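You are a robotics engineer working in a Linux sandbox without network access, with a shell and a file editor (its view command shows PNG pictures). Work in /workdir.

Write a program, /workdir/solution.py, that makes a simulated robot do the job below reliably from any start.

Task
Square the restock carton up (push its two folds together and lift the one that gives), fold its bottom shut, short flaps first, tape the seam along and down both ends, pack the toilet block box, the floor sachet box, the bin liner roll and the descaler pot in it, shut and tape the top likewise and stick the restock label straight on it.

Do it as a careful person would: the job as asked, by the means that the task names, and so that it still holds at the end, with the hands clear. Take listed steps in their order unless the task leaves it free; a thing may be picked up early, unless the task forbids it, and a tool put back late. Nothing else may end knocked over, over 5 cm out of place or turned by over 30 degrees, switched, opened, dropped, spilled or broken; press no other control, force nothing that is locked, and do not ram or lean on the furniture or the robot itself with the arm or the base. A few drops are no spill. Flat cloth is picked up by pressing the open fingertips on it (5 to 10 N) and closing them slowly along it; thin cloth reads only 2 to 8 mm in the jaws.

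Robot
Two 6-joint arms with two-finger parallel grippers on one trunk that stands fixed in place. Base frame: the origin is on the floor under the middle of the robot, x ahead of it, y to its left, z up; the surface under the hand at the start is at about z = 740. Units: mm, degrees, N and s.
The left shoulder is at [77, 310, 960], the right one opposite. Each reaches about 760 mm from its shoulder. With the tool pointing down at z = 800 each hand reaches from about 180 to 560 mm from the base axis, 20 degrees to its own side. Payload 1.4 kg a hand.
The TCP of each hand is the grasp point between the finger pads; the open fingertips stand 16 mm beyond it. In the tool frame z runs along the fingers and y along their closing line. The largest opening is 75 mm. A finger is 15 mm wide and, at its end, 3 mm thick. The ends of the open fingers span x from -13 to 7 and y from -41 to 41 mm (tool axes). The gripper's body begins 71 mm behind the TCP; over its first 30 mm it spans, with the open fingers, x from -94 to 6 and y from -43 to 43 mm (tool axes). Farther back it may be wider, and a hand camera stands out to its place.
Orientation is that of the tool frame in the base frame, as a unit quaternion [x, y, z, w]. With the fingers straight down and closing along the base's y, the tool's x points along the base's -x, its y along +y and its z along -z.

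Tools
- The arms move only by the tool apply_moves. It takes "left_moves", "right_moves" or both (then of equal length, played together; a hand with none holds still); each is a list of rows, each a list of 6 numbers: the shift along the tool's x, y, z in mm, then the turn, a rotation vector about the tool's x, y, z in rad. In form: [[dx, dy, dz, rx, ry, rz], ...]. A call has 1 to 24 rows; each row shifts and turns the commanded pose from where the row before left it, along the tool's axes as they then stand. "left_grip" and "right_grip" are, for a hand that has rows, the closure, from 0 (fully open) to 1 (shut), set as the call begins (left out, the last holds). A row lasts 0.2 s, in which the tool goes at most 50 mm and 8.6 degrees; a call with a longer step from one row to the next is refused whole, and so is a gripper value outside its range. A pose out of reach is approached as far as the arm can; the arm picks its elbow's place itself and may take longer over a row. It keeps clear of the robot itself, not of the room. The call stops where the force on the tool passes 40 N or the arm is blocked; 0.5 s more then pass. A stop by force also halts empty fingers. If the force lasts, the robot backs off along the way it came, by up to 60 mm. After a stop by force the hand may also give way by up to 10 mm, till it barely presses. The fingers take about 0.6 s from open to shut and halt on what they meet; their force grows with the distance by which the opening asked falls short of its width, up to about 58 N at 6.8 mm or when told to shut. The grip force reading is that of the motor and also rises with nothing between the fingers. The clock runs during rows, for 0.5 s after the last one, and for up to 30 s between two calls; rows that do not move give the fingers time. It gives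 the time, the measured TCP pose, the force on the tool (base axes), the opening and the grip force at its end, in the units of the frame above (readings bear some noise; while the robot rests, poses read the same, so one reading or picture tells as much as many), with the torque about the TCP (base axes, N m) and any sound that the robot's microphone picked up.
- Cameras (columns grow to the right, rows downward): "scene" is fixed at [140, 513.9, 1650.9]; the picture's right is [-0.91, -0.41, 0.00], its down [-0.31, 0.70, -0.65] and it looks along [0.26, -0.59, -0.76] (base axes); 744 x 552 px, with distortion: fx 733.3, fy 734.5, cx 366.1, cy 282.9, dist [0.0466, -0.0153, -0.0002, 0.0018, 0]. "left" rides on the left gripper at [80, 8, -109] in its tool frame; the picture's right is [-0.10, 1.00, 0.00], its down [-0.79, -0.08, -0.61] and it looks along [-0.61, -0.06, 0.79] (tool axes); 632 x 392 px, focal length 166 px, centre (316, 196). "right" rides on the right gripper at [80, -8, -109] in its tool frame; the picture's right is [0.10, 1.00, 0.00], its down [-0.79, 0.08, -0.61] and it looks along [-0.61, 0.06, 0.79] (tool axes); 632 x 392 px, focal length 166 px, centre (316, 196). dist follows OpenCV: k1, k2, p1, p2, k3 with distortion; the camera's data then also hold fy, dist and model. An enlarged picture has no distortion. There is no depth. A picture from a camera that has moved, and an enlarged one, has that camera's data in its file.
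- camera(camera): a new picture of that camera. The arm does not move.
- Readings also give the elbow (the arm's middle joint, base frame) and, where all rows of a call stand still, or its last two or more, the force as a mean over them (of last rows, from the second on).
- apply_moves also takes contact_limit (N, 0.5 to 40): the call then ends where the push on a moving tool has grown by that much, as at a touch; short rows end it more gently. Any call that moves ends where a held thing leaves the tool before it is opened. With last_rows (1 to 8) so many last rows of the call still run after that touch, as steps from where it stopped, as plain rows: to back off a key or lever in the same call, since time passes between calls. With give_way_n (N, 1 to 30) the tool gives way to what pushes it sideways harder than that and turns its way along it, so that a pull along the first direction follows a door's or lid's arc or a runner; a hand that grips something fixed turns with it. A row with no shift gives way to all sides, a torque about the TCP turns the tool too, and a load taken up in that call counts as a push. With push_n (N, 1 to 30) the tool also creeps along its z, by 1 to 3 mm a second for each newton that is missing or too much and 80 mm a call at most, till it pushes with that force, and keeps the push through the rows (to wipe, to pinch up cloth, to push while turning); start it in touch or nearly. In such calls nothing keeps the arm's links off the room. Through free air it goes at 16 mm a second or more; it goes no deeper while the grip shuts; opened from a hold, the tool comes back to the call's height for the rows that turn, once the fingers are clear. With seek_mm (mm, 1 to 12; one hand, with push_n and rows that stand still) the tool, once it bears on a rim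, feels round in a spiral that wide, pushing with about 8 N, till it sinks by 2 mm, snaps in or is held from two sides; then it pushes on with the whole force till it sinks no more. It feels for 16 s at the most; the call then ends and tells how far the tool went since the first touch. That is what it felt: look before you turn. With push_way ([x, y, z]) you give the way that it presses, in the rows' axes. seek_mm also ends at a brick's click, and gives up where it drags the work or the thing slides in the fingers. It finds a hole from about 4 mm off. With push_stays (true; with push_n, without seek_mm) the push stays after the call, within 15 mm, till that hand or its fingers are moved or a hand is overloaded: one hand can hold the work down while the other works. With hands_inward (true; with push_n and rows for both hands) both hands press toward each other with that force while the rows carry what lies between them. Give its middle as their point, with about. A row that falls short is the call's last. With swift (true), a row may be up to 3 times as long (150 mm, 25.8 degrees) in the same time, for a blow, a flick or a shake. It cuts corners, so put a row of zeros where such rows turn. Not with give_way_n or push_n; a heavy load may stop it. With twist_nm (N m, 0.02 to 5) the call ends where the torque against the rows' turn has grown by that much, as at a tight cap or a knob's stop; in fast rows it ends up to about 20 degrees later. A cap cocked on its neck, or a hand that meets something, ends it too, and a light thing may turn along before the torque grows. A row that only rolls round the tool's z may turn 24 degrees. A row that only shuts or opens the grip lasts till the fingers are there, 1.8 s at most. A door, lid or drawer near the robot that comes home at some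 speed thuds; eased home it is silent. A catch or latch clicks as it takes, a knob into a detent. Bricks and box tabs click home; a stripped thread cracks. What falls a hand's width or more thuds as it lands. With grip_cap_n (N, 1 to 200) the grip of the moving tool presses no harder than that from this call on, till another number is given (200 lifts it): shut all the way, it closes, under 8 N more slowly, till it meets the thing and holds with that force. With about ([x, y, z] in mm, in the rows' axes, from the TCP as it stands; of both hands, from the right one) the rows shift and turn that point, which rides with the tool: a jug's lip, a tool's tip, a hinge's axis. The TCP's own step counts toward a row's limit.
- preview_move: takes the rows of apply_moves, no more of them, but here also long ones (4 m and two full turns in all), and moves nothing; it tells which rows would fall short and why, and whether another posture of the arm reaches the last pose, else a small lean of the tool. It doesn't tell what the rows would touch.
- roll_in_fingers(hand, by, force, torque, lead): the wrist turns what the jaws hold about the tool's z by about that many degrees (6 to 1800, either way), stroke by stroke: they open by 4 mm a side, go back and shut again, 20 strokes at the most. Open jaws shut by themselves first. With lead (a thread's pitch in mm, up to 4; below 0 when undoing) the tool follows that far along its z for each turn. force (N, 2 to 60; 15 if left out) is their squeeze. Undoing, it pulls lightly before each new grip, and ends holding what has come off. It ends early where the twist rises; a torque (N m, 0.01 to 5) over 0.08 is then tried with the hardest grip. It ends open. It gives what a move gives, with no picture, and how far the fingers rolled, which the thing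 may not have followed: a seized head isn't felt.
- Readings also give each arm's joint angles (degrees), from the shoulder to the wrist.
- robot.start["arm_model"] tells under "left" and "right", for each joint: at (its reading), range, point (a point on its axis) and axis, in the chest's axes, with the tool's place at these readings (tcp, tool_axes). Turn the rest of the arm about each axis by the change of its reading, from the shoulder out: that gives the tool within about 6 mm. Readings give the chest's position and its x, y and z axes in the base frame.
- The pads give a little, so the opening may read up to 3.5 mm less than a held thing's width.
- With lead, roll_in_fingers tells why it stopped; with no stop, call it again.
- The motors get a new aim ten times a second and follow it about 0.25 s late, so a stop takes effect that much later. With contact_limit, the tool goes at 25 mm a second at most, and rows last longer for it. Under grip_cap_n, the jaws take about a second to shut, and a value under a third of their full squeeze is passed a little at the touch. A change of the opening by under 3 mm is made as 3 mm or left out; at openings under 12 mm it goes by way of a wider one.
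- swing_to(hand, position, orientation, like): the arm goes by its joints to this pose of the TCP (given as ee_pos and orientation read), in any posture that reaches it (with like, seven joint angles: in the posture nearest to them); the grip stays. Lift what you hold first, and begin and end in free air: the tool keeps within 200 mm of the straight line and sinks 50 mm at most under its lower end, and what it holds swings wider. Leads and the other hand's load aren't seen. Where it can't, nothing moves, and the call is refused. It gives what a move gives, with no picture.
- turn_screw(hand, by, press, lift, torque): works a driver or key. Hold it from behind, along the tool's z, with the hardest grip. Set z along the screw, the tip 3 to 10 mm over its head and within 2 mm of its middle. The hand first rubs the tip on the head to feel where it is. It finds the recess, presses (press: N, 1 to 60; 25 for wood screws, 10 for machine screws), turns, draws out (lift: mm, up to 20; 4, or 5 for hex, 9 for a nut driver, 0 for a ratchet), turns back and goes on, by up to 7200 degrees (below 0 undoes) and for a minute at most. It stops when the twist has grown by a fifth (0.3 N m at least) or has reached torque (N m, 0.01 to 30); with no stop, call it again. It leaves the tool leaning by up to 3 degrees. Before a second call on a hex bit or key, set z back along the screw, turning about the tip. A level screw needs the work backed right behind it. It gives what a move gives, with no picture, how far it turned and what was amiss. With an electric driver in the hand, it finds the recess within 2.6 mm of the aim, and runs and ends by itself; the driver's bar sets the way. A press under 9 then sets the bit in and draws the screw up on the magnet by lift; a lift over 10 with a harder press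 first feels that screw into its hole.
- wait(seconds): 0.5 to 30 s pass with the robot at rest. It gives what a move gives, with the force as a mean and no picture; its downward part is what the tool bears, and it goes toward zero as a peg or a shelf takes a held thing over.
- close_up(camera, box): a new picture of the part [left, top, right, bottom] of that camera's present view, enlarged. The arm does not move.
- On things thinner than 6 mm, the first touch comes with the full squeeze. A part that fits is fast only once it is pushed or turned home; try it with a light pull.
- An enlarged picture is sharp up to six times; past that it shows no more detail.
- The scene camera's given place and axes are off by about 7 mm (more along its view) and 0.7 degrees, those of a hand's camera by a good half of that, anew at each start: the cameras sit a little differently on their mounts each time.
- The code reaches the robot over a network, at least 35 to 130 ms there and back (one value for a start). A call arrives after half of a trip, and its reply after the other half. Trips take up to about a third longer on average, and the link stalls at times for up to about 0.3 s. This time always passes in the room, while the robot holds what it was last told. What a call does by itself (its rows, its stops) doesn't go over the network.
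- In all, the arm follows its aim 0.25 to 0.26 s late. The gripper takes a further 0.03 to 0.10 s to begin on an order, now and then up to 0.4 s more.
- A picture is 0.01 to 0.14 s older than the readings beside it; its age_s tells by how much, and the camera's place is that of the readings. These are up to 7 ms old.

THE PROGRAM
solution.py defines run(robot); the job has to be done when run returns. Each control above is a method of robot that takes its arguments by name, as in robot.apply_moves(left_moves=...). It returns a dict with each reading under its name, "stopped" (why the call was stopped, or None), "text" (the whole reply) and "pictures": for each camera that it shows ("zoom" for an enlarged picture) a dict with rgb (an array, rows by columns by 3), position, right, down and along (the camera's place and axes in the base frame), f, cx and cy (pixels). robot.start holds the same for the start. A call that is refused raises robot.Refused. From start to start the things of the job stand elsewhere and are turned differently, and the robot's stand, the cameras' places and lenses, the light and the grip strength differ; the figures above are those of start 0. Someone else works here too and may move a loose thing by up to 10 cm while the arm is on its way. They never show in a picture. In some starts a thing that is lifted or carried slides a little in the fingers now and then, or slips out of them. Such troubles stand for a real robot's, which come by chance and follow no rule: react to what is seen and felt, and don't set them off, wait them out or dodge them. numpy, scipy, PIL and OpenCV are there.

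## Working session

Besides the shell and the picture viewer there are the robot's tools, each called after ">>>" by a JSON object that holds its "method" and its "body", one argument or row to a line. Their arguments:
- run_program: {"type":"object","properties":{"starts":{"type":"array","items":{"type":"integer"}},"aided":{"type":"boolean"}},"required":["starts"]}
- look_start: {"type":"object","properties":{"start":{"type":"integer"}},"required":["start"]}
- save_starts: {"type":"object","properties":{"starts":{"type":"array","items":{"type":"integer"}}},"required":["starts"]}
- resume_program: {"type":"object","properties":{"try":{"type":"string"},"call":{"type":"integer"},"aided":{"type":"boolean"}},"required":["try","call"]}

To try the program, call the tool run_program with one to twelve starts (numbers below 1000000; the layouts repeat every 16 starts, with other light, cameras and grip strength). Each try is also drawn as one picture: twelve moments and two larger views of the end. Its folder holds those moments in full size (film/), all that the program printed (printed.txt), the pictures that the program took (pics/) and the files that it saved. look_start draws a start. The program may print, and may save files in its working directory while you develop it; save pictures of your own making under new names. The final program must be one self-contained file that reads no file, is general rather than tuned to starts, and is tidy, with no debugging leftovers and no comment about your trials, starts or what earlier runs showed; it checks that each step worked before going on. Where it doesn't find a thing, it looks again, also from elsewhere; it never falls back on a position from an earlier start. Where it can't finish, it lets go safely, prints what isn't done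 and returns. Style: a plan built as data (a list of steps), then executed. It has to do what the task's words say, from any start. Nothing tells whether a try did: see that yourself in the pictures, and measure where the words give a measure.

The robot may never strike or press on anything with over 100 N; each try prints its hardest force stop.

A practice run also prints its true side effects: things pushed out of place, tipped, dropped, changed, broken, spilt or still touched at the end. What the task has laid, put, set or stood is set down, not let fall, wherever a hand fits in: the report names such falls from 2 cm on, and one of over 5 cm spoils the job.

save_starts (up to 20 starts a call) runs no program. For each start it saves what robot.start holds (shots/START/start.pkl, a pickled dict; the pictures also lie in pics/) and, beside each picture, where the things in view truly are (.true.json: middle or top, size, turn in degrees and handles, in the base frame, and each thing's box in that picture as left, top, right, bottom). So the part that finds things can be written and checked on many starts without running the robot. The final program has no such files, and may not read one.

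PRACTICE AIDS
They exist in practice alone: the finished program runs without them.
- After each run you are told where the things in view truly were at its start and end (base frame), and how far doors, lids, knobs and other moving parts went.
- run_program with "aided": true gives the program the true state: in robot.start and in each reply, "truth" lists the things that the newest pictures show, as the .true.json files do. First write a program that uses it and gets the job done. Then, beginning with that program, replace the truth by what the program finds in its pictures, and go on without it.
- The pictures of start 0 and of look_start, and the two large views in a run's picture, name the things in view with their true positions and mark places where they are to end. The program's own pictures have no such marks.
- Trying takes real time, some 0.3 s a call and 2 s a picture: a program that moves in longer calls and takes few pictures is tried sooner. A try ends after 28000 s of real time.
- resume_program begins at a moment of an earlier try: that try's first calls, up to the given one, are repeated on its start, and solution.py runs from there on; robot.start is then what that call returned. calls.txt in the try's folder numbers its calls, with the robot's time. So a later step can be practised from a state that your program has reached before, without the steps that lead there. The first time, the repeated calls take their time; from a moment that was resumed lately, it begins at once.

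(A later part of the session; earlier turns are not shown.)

```bash
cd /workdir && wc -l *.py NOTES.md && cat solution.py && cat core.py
```

```text
    37 align.py
    39 ba.py
    26 c1.py
    51 c2.py
    16 c3.py
     7 c4.py
   138 carton.py
    24 carve.py
    19 chk.py
   405 core.py
    24 d1.py
    10 d10.py
    33 d11.py
     7 d12.py
    14 d13.py
    10 d14.py
    13 d2.py
    11 d3.py
    12 d4.py
    13 d5.py
    22 d6.py
    19 d7.py
    21 d8.py
    29 d9.py
   123 dev.py
    99 devjob.py
    26 dry.py
    21 dry0.py
    36 fit1.py
    17 fit2.py
     4 g1.py
    24 g2.py
    20 g3.py
    11 g4.py
    11 g5.py
    14 g6.py
    68 geo.py
    31 ghost.py
   503 job.py
   531 job_old.py
    57 kin.py
    13 lay.py
    13 ov.py
    17 ov2.py
    17 p1.py
    21 p2.py
    22 p3.py
    16 p4.py
    31 p5.py
     4 p6.py
    14 p7.py
    34 pba.py
     9 pic.py
   282 scene.py
    74 sfm.py
   344 sight.py
    34 solution.py
    30 vis.py
    30 NOTES.md
  3601 total
import sys; sys.path.insert(0,'/workdir')
from devjob import *
def label(self):
    score, arm, grip = self.labelling(self.facing(STATION,UPRIGHT,80))
    log(arm.name,score,grip[:3,2])
    other=self.other(arm)
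    self.reach(arm, self.at['label'] @ grip @ pose(-50 * UP), 26)
    self.confirm('label', [arm])
    self.take(self.robot.wait(seconds=.5)); self.confirm('label', [arm])
    pick = self.at['label'] @ grip; c=self.at['label'][:3,3]
    def w(tag):
        self.watch(tag,330,(arm.tip+c)/2 if np.linalg.norm(arm.tip-c)<200 else arm.tip); self.watch(tag,260,place(arm.now,[0,0,40]),arm.name)
        log([(k,t['centre'],t['yaw'],t['tilt'],t['size']) for k,t in self.truth.items() if 'restock label' in k])
    self.go(arm, pick, mm=10)
    self.settle(arm, place(pick, TIP)); w('at')
    self.go(arm, arm.aim, width=0); w('pinched')
    for h in (20,50,90,140):
        self.go(arm, shifted(pick, h * UP), mm=6); w(f'up{h}')
    flat=self.at['flat carton']
    x,turn,tilt=grid([-150,-100,-50,0],np.arange(0,360,20),[0,10,20,30])
    puts=flat@pose(np.c_[x,0*x,0*x+14],spin(UP,turn)@spin([-1,0,0],tilt),[0,-40,0])@grip
    put=self.best(arm,np.stack([shifted(puts,100*UP),puts],1),[[],[]],arm.hand(10,50),'put',-tilt/20)[1]
    self.reach(arm,shifted(put,110*UP)); w('over')
    for h in (70,40,15,0):
        self.go(arm, shifted(put, h * UP), mm=6); w(f'down{h}')
    self.go(arm,arm.aim,width=12); w('open')
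    self.go(arm,put@pose(-50*UP),mm=8); w('back')
    self.go(arm,shifted(arm.aim,60*UP),mm=8); w('up')
@guard
def run(robot):
    j=fresh(robot); j.mark('stock')
    if os.getcwd().endswith('t9'): return label(j)
    for k,(name,f) in enumerate(PLAN):
        log('#####',k,name,'t',j.t); f(j); j.mark(name)
import cv2
import numpy as np
from scipy import ndimage, optimize, sparse, spatial
from scipy.spatial.transform import Rotation

UP = np.array([0.0, 0.0, 1.0])
NONE = np.zeros(3)
TABLE = 740.0


class Failed(Exception):
    """A step did not work."""


# ---------------------------------------------------------------- geometry

def unit(v):
    v = np.asarray(v, float)
    return v / np.linalg.norm(v, axis=-1, keepdims=True)


def cos(deg):
    return np.cos(np.radians(deg))


def sin(deg):
    return np.sin(np.radians(deg))


def wrap(deg, period=360):
    return (deg + period / 2) % period - period / 2


def level(heading):
    """Horizontal unit vector(s) with this heading."""
    return np.stack([cos(heading), sin(heading), 0.0 * np.asarray(heading)], -1)


def heading(v):
    return np.degrees(np.arctan2(v[..., 1], v[..., 0]))


def spin(axis, deg):
    """Rotation matrices about an axis."""
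    vectors = unit(axis) * np.radians(deg)[..., None]
    return Rotation.from_rotvec(vectors.reshape(-1, 3)).as_matrix().reshape(vectors.shape + (3,))


def axes(z, x):
    """Rotation whose z is given and whose x is as near as can be to the one given."""
    z, x = np.broadcast_arrays(unit(z), x)
    y = unit(np.cross(z, x))
    return np.stack([np.cross(y, z), y, z], -1)


def leaning(head, tilt, roll):
    """Fingers down, then leaning by `tilt` toward the heading `head`, rolled about their own line."""
    return spin(UP, head) @ spin([0, -1, 0], tilt) @ np.diag([-1.0, 1, -1]) @ spin(UP, roll)


def grid(*values):
    return [v.ravel() for v in np.meshgrid(*values, indexing='ij')]


def pose(point, R=np.eye(3), at=NONE):
    """Pose(s) with orientation R that put the local point `at` on `point`."""
    origin = point - (R @ np.asarray(at, float)[..., None])[..., 0]
    T = np.zeros(origin.shape[:-1] + (4, 4))
    T[..., :3, :3], T[..., :3, 3], T[..., 3, 3] = R, origin, 1
    return T


def place(T, points):
    return np.asarray(points, float) @ np.swapaxes(T[..., :3, :3], -1, -2) + (
        T[..., :3, 3] if np.ndim(points) == 1 else T[..., None, :3, 3])


def shifted(T, by):
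    return pose(T[..., :3, 3] + by, T[..., :3, :3])


def step(A, B):
    """Shift and rotation vector that lead from pose A to pose B, in A's axes."""
    D = np.linalg.inv(A) @ B
    return np.r_[D[:3, 3], Rotation.from_matrix(D[:3, :3]).as_rotvec()]


def motion(steps):
    """Pose(s) for a shift and a rotation vector."""
    return pose(steps[..., :3], Rotation.from_rotvec(steps[..., 3:]).as_matrix())


def between(A, B, t):
    return A @ motion(step(A, B) * t)


def pieces(A, B, mm, deg):
    """How many steps of this length and angle it takes from A to B."""
    s = step(A, B)
    return int(np.ceil(max(np.linalg.norm(s[:3]) / mm, np.degrees(np.linalg.norm(s[3:])) / deg, 1)))


def block(T, size, centre=NONE):
    """An obstacle: a box of this size about a point of the frame T."""
    return place(T, centre), T[:3, :3], np.asarray(size) / 2


def clearance(centres, radii, obstacles):
    """Smallest gap between spheres and obstacles, which are blocks or (centres, radii) of spheres."""
    c = centres.astype(np.float32)
    gap = np.full(c.shape[:-1], 999, np.float32)
    for obstacle in obstacles:
        parts = [np.asarray(part, np.float32) for part in obstacle]
        if len(parts) == 3:
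            d = np.abs((c - parts[0]) @ parts[1]) - parts[2]
            out = np.maximum(d, 0)
            deep = np.maximum(np.maximum(d[..., 0], d[..., 1]), d[..., 2])
            gap = np.minimum(gap, np.sqrt(np.einsum('...i,...i', out, out)) + np.minimum(deep, 0))
        else:
            d = (c * c).sum(-1)[..., None] - 2 * c @ parts[0].T + (parts[0] ** 2).sum(-1)
            gap = np.minimum(gap, (np.sqrt(np.maximum(d, 0)) - parts[1]).min(-1))
    return (gap - radii).min(-1)


# ---------------------------------------------------------------- arms

LOW = np.array([-148, -88, 2, -88, 2, -118.0])
HIGH = np.array([173, 118, 175, 88, 178, 118.0])
UPPER, FORE, FORE_BEND, WRIST, HAND, HAND_ASIDE = 264.0, 252.3, 13.76, 73.8, 166.4, 44.2
FRICTION = np.array([0.26, 0.72, 0.5, 0.45, 0.45, 0.35])        # degrees by which a joint trails
STIFFNESS = np.array([80, 80, 80, 11.5, 11.5, 11.0])            # N m per radian
SWEEP = np.array([8, 8, 6, 4, 3, 2.5])                          # mm that a degree sweeps
TIP = np.array([-1.0, 0.0, 13.0])
FINGER = [(-4, 12, 3), (2, 12, 3), (-14, 0, 4), (2, 0, 4), (-23, -10, 5), (2, -10, 5), (-31, -20, 6.5),
          (-14, -20, 6.5), (1, -20, 6.5), (-42, -30, 8.5), (0, -30, 8.5), (-54, -40, 11), (-28, -40, 11),
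          (-1, -40, 11), (-80, -60, 16), (-44, -60, 16), (-6, -60, 16)]
TRUNK = block(pose([0, 0, 895]), (250, 800, 40))
NOTHING = np.zeros((0, 4))


def stances(apart=12):
    """Orientations of a hand, evenly spread from pointing down to a little above level."""
    head, tilt = np.transpose([(head, tilt) for tilt in range(0, 100, apart)
                               for head in np.linspace(0, 360, int(360 / apart * sin(tilt)) + 1, endpoint=False)])
    return (leaning(head, tilt, 0.0)[:, None] @ spin(UP, np.arange(0, 360, apart))).reshape(-1, 3, 3)


STANCES = stances()
TURNS, NEIGHBOURS = spatial.cKDTree(STANCES.reshape(-1, 9)).query(STANCES.reshape(-1, 9), 20)
TURNS = 8 * TURNS ** 2


class Arm:
    """Shape, kinematics and state of one arm. Poses are true ones: the readings, corrected."""

    def __init__(self, name):
        self.name, self.side = name, 1 if name == 'left' else -1
        self.offset, self.base, self.lens = np.zeros(6), np.zeros(3), np.eye(4)
        self.held, self.weight = NOTHING, (0.0, NONE)
        self.point, self.push, self.lead = TIP, NONE, np.zeros(6)
        self.read = self.sent = self.aim = self.width = self.force = self.tint = self.eye = self.focal = None

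    def links(self, q, true=True):
        """Shoulder, elbow, wrist joints and tool pose for these joint angles."""
        out, across = level(-self.side * q[..., 0]), level(90 - self.side * q[..., 0])

        def along(deg):
            return sin(deg)[..., None] * out + cos(deg)[..., None] * UP

        pitch, yaw, roll = q[..., 1:4].sum(-1), self.side * (q[..., 4:5] - 90), -self.side * q[..., 5:6]
        shoulder = np.array([60, 300 * self.side, 960]) + self.base * true + 20 * out
        elbow = shoulder + UPPER * along(q[..., 1])
        knuckle = elbow + FORE * along(q[..., 1] + q[..., 2] - FORE_BEND)
        wrist = knuckle + WRIST * along(pitch)
        z, n = along(pitch) * cos(yaw) + across * sin(yaw), along(pitch - 90)
        x = -n * cos(roll) - np.cross(z, n) * sin(roll)
        return shoulder, elbow, knuckle, wrist, pose(wrist + HAND * z + HAND_ASIDE * x, axes(z, x))

    def tool(self, q, true=True):
        return self.links(q, true)[-1]

    def joints(self, T, true=True):
        """Joint angles for tool poses, and how far inside their ranges they are."""
        x, z = T[..., :3, 0], T[..., :3, 2]
        w = T[..., :3, 3] - HAND * z - HAND_ASIDE * x - [60, 300 * self.side, 960] - self.base * true
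        turn = heading(w)
        pitch = np.degrees(np.arctan2((z * level(turn)).sum(-1), z[..., 2]))
        pitch = wrap(pitch - 110) + 110
        yaw = np.degrees(np.arcsin(np.clip((z * level(turn + 90)).sum(-1), -1, 1)))
        r = np.hypot(w[..., 0], w[..., 1]) - 20 - WRIST * sin(pitch)
        h = w[..., 2] - WRIST * cos(pitch)
        span = np.hypot(r, h)
        bend = np.degrees(np.arccos(np.clip((span ** 2 - UPPER ** 2 - FORE ** 2) / (2 * UPPER * FORE), -1, 1)))
        lift = np.degrees(np.arctan2(r, h) - np.arctan2(FORE * sin(bend), UPPER + FORE * cos(bend)))
        m = cos(pitch)[..., None] * level(turn) - sin(pitch)[..., None] * UP
        roll = np.degrees(np.arctan2((np.cross(m, x) * z).sum(-1), (m * x).sum(-1)))
        q = np.stack([-self.side * turn, lift, bend + FORE_BEND, pitch - lift - bend - FORE_BEND,
                      90 + self.side * yaw, -self.side * roll], -1)
        room = np.minimum(q - LOW - self.offset.clip(0), HIGH + self.offset.clip(None, 0) - q).min(-1)
        return q, np.minimum(room, bend - 24)

    @property
    def q(self):
        return self.read + self.offset

    @property
    def now(self):
        return self.tool(self.q)

    @property
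    def tip(self):
        return place(self.now, TIP)

    @property
    def working(self):
        """Where the tool's working point is."""
        return place(self.now, self.point)

    def flex(self, q, force, at):
        """Degrees by which the joints give when the tool's point `at` exerts this force."""
        points = place(self.tool(q + np.r_[np.zeros((1, 6)), np.eye(6) * 0.01]), at)
        return np.degrees((points[1:] - points[0]) @ force / np.radians(10) / STIFFNESS)

    def strength(self, way):
        """The hardest push that way for which the joints need not give so far that the arm counts as blocked."""
        give = step(self.now, self.tool(self.q + self.flex(self.q, 20 * way, self.point)))
        return 20 * min(132 / np.linalg.norm(give[:3]), 0.44 / np.linalg.norm(give[3:]))

    def hand(self, width=None, bare=0):
        """Spheres (x, y, z, r) that fill the gripper and its load, less `bare` mm of the fingertips."""
        half = (self.width if width is None else width) / 2
        balls = [(x, s * (half + min(r * (0.5 if z > 5 else 0.9), 10)), z, r)
                 for x, z, r in FINGER for s in (1, -1) if z <= 15 - bare]
        balls += [(x, y, -82, 22) for x in (-76, -44, -12) for y in (-22, 22)]
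        balls += [(-44, 0, -112, 31), (-44, 0, -140, 31), (87, 8 * self.side, -123, 21)]
        balls += [(x, 8 * self.side, -127, 9) for x in (10, 35, 58)]
        return np.r_[balls, self.held]

    def spheres(self, q, hand):
        shoulder, elbow, knuckle, wrist, T = self.links(q)
        out = level(-self.side * q[..., 0])
        over_elbow, over_wrist = (sin(pitch) * UP - cos(pitch) * out
                                  for pitch in (q[..., 1:3].sum(-1)[..., None], q[..., 1:4].sum(-1)[..., None]))
        bend, motor = elbow + 60 * over_elbow, wrist + 70 * over_wrist
        limbs = [shoulder + (elbow - shoulder) * t for t in (0.4, 0.7, 1)]
        limbs += [bend + (knuckle - bend) * t for t in (0.1, 0.3, 0.5, 0.75, 1)]
        limbs += [(knuckle + motor) / 2, motor, wrist]
        centres = np.concatenate([np.stack(limbs, -2), place(T, hand[:, :3])], -2)
        return centres, np.r_[45, 45, 50, 48, 42, 40, 38, 42, 40, 40, 38, hand[:, 3]]

    def body(self, T=None, width=None, berth=32):
        """The arm as an obstacle, where it is or with its tool at T."""
        centres, radii = self.spheres(self.q if T is None else self.joints(T)[0], self.hand(width))
        more = np.where(radii >= 16, berth, radii)
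        more[len(radii) - len(self.held):] = 10
        return centres, radii + more

    def rate(self, tracks, obstacles, hand):
        """Score candidate tracks (N, K, 4, 4) by joint room and by clearance; 0 is just feasible.

        `obstacles` holds one list for each of the K moments."""
        q, room = self.joints(tracks)
        jump = np.abs(np.diff(q, axis=1)).max((1, 2), initial=0)
        room = np.minimum(room.min(1), 70 - jump)
        gap = np.full(len(tracks), 25.0)
        for k in np.argsort(np.abs(np.linspace(-1, 1, tracks.shape[1])))[::-1]:
            alive = (room > 0) & (gap > -10)
            if alive.any():
                gap[alive] = np.minimum(gap[alive], clearance(*self.spheres(q[alive, k], hand), obstacles[k]))
        return np.minimum(room / 15, np.where(room > 0, gap / 12, -1))

    def stroke(self, points, obstacles, hand, liking=0):
        """Poses that lead the fingertip through the points, turning the hand as little as room allows."""
        tracks = pose(np.asarray(points)[:, None], STANCES, TIP)
        scores = np.array([self.rate(T[:, None], [near], hand) for T, near in zip(tracks, obstacles)])
        costs = np.where(scores > 0, 1 / scores.clip(0.02, 1.5) ** 2, 1e4 - scores) - liking
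        total, back = costs[0], []
        for cost in costs[1:]:
            ways = total[NEIGHBOURS] + TURNS
            back.append(NEIGHBOURS[np.arange(len(ways)), ways.argmin(1)])
            total = ways.min(1) + cost
        picks = [total.argmin()]
        for before in back[::-1]:
            picks.insert(0, before[picks[0]])
        moments = np.arange(len(picks))
        return tracks[moments, picks], scores[moments, picks].min()

    def route(self, goal, obstacles, hand, want=25):
        """Tool poses along a free way through joint space, found on a random road map."""
        ends = np.array([self.joints(self.aim)[0], self.joints(goal)[0]])
        tight = clearance(*self.spheres(ends, hand), obstacles) - 3
        random = np.random.default_rng(0)

        def free(q):
            away = np.linalg.norm((q[:, None] - ends) * SWEEP, axis=-1)
            return clearance(*self.spheres(q, hand), obstacles) >= (tight + away / 12).min(1).clip(None, want)

        def line(a, b, mm):
            return np.linspace(a, b, int(np.linalg.norm((b - a) * SWEEP) / mm) + 2)

        for count in (0, 200, 600):
            about = ends[0] + random.uniform(-0.5, 1.5, (count, 1)).clip(0, 1) * (ends[1] - ends[0])
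            nodes = about + random.normal(size=(count, 6)) * random.uniform(15, 170, (count, 1)) / SWEEP
            nodes = nodes.clip(LOW + [8, 8, 35, 10, 14, 10], HIGH - [8, 8, 8, 10, 14, 10])
            nodes = np.r_[ends, nodes[free(nodes) & (np.abs(self.joints(self.tool(nodes))[0] - nodes) < 1).all(1)]]
            cost = np.linalg.norm((nodes[:, None] - nodes) * SWEEP, axis=-1) + 40
            good = set()
            for _ in range(400):
                before = sparse.csgraph.dijkstra(cost, indices=1, return_predecessors=True)[1]
                if before[0] < 0:
                    break
                chain = [0]
                while chain[-1] != 1:
                    chain.append(before[chain[-1]])
                for edge in zip(chain, chain[1:]):
                    if edge not in good and not free(line(*nodes[list(edge)], 14)).all():
                        cost[edge] = cost[edge[::-1]] = 0
                        break
                    good.add(edge)
                else:
                    way = [line(nodes[a], nodes[b], 30)[1:] for a, b in zip(chain, chain[1:])]
                    return list(self.tool(np.concatenate(way)))
        raise Failed(f'no free way for the {self.name} arm')


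class Rig:
    """Moves the soft arms along true poses, leading the joints by their friction and their load."""

    def __init__(self, robot):
        self.robot, self.heard = robot, ''
        self.left, self.right = self.arms = Arm('left'), Arm('right')
        self.take(robot.start)
        for arm in self.arms:
            self.rest(arm)

    def take(self, reply):
        for arm in self.arms:
            if arm.name + '_ee_pos' in reply:
                R = Rotation.from_quat(reply[arm.name + '_orientation']).as_matrix()
                arm.read = arm.joints(pose(reply[arm.name + '_ee_pos'], R), true=False)[0]
                arm.width = reply[arm.name + '_gripper_width']
                arm.force = np.array(reply[arm.name + '_contact_force'])
        return reply

    def other(self, arm):
        return self.right if arm is self.left else self.left

    @staticmethod
    def rest(arm):
        arm.aim, arm.sent, arm.lead, arm.push = arm.now, arm.tool(arm.read, true=False), np.zeros(6), NONE

    def move(self, tracks, push=None, width=None, mm=32, deg=6, **options):
        """Lead the arms together through their poses, ramping to the given pushes (N)."""
        push, width, self.heard = push or {}, width or {}, ''
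        tracks = {arm: np.r_[[arm.aim], np.reshape(track, (-1, 4, 4))] for arm, track in tracks.items()}
        legs = len(next(iter(tracks.values()))) - 1
        pushes = {arm: np.r_[[arm.push], push[arm]] if np.ndim(push.get(arm)) == 2
                  else np.linspace(arm.push, push.get(arm, arm.push), legs + 1) for arm in tracks}
        counts = [max(max(pieces(*tracks[arm][k:k + 2], mm, deg), int(np.ptp(pushes[arm][k:k + 2], axis=0).max() / 2))
                      for arm in tracks) for k in range(legs)]
        plans = {arm: self.commands(arm, tracks[arm], pushes[arm], counts) for arm in tracks}
        rows = [{arm: plan[0] for arm, plan in plans.items()}]
        for k in range(1, sum(counts) + 1):
            n = max(pieces(plan[k - 1][0], plan[k][0], 48, 8.3) for plan in plans.values())
            rows += [{arm: (between(plan[k - 1][0], plan[k][0], (i + 1) / n), *plan[k][1:])
                      for arm, plan in plans.items()} for i in range(n)]
        for first in range(0, len(rows) - 1, 24):
            part, call = rows[first:first + 25], dict(options)
            for arm in tracks:
                call[arm.name + '_moves'] = [step(a[arm][0], b[arm][0]).tolist() for a, b in zip(part, part[1:])]
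                if arm in width:
                    call[arm.name + '_grip'] = 1 - width[arm] / 75
                arm.sent, arm.aim, arm.lead, arm.push = part[-1][arm]
            reply = self.take(self.robot.apply_moves(**call))
            self.heard += ' '.join(line for line in reply['text'].splitlines() if 'heard' in line)
            if reply['stopped'] or 'out of reach' in reply['text']:
                for arm in tracks:
                    self.rest(arm)
                raise Failed(f"the robot stopped: {reply['stopped'] or 'a pose was out of reach'}")

    @staticmethod
    def commands(arm, track, pushes, counts):
        """(pose to send, true aim, friction lead, push) for each row of a track."""
        aims = [between(track[k], track[k + 1], (i + 1) / n) for k, n in enumerate(counts) for i in range(n)]
        forces = np.concatenate([np.linspace(pushes[k], pushes[k + 1], n + 1)[1:] for k, n in enumerate(counts)])
        qs, room = arm.joints(np.array([arm.aim] + aims))
        if room[1:].min() < min(room[0], 0) - 4:
            raise Failed(f'a pose is out of reach of the {arm.name} arm')
        plan = [(arm.sent, arm.aim, arm.lead, arm.push)]
        for aim, q, moved, force in zip(aims, qs[1:], np.diff(qs, axis=0), forces):
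            lead = np.clip(plan[-1][2] + 2 * moved, -FRICTION, FRICTION)
            give = arm.flex(q, force, arm.point) + arm.flex(q, UP * arm.weight[0], arm.weight[1])
            order = np.clip(q - arm.offset + lead + give, LOW + 0.3, HIGH - 0.3)
            plan.append((arm.tool(order, true=False), aim, lead, force))
        return plan

    def go(self, arm, track, push=None, width=None, **options):
        self.move({arm: track}, None if push is None else {arm: np.asarray(push, float)},
                  None if width is None else {arm: width}, **options)

    def travel(self, arm, goal, obstacles, width=None):
        """Go to a pose through free air."""
        hand = np.r_[arm.hand(), arm.hand(width)] if width is not None else arm.hand()
        way = arm.route(goal, [*obstacles, TRUNK, self.other(arm).body(berth=45)], hand)
        self.go(arm, way, push=NONE, width=width, mm=40, deg=7)
```

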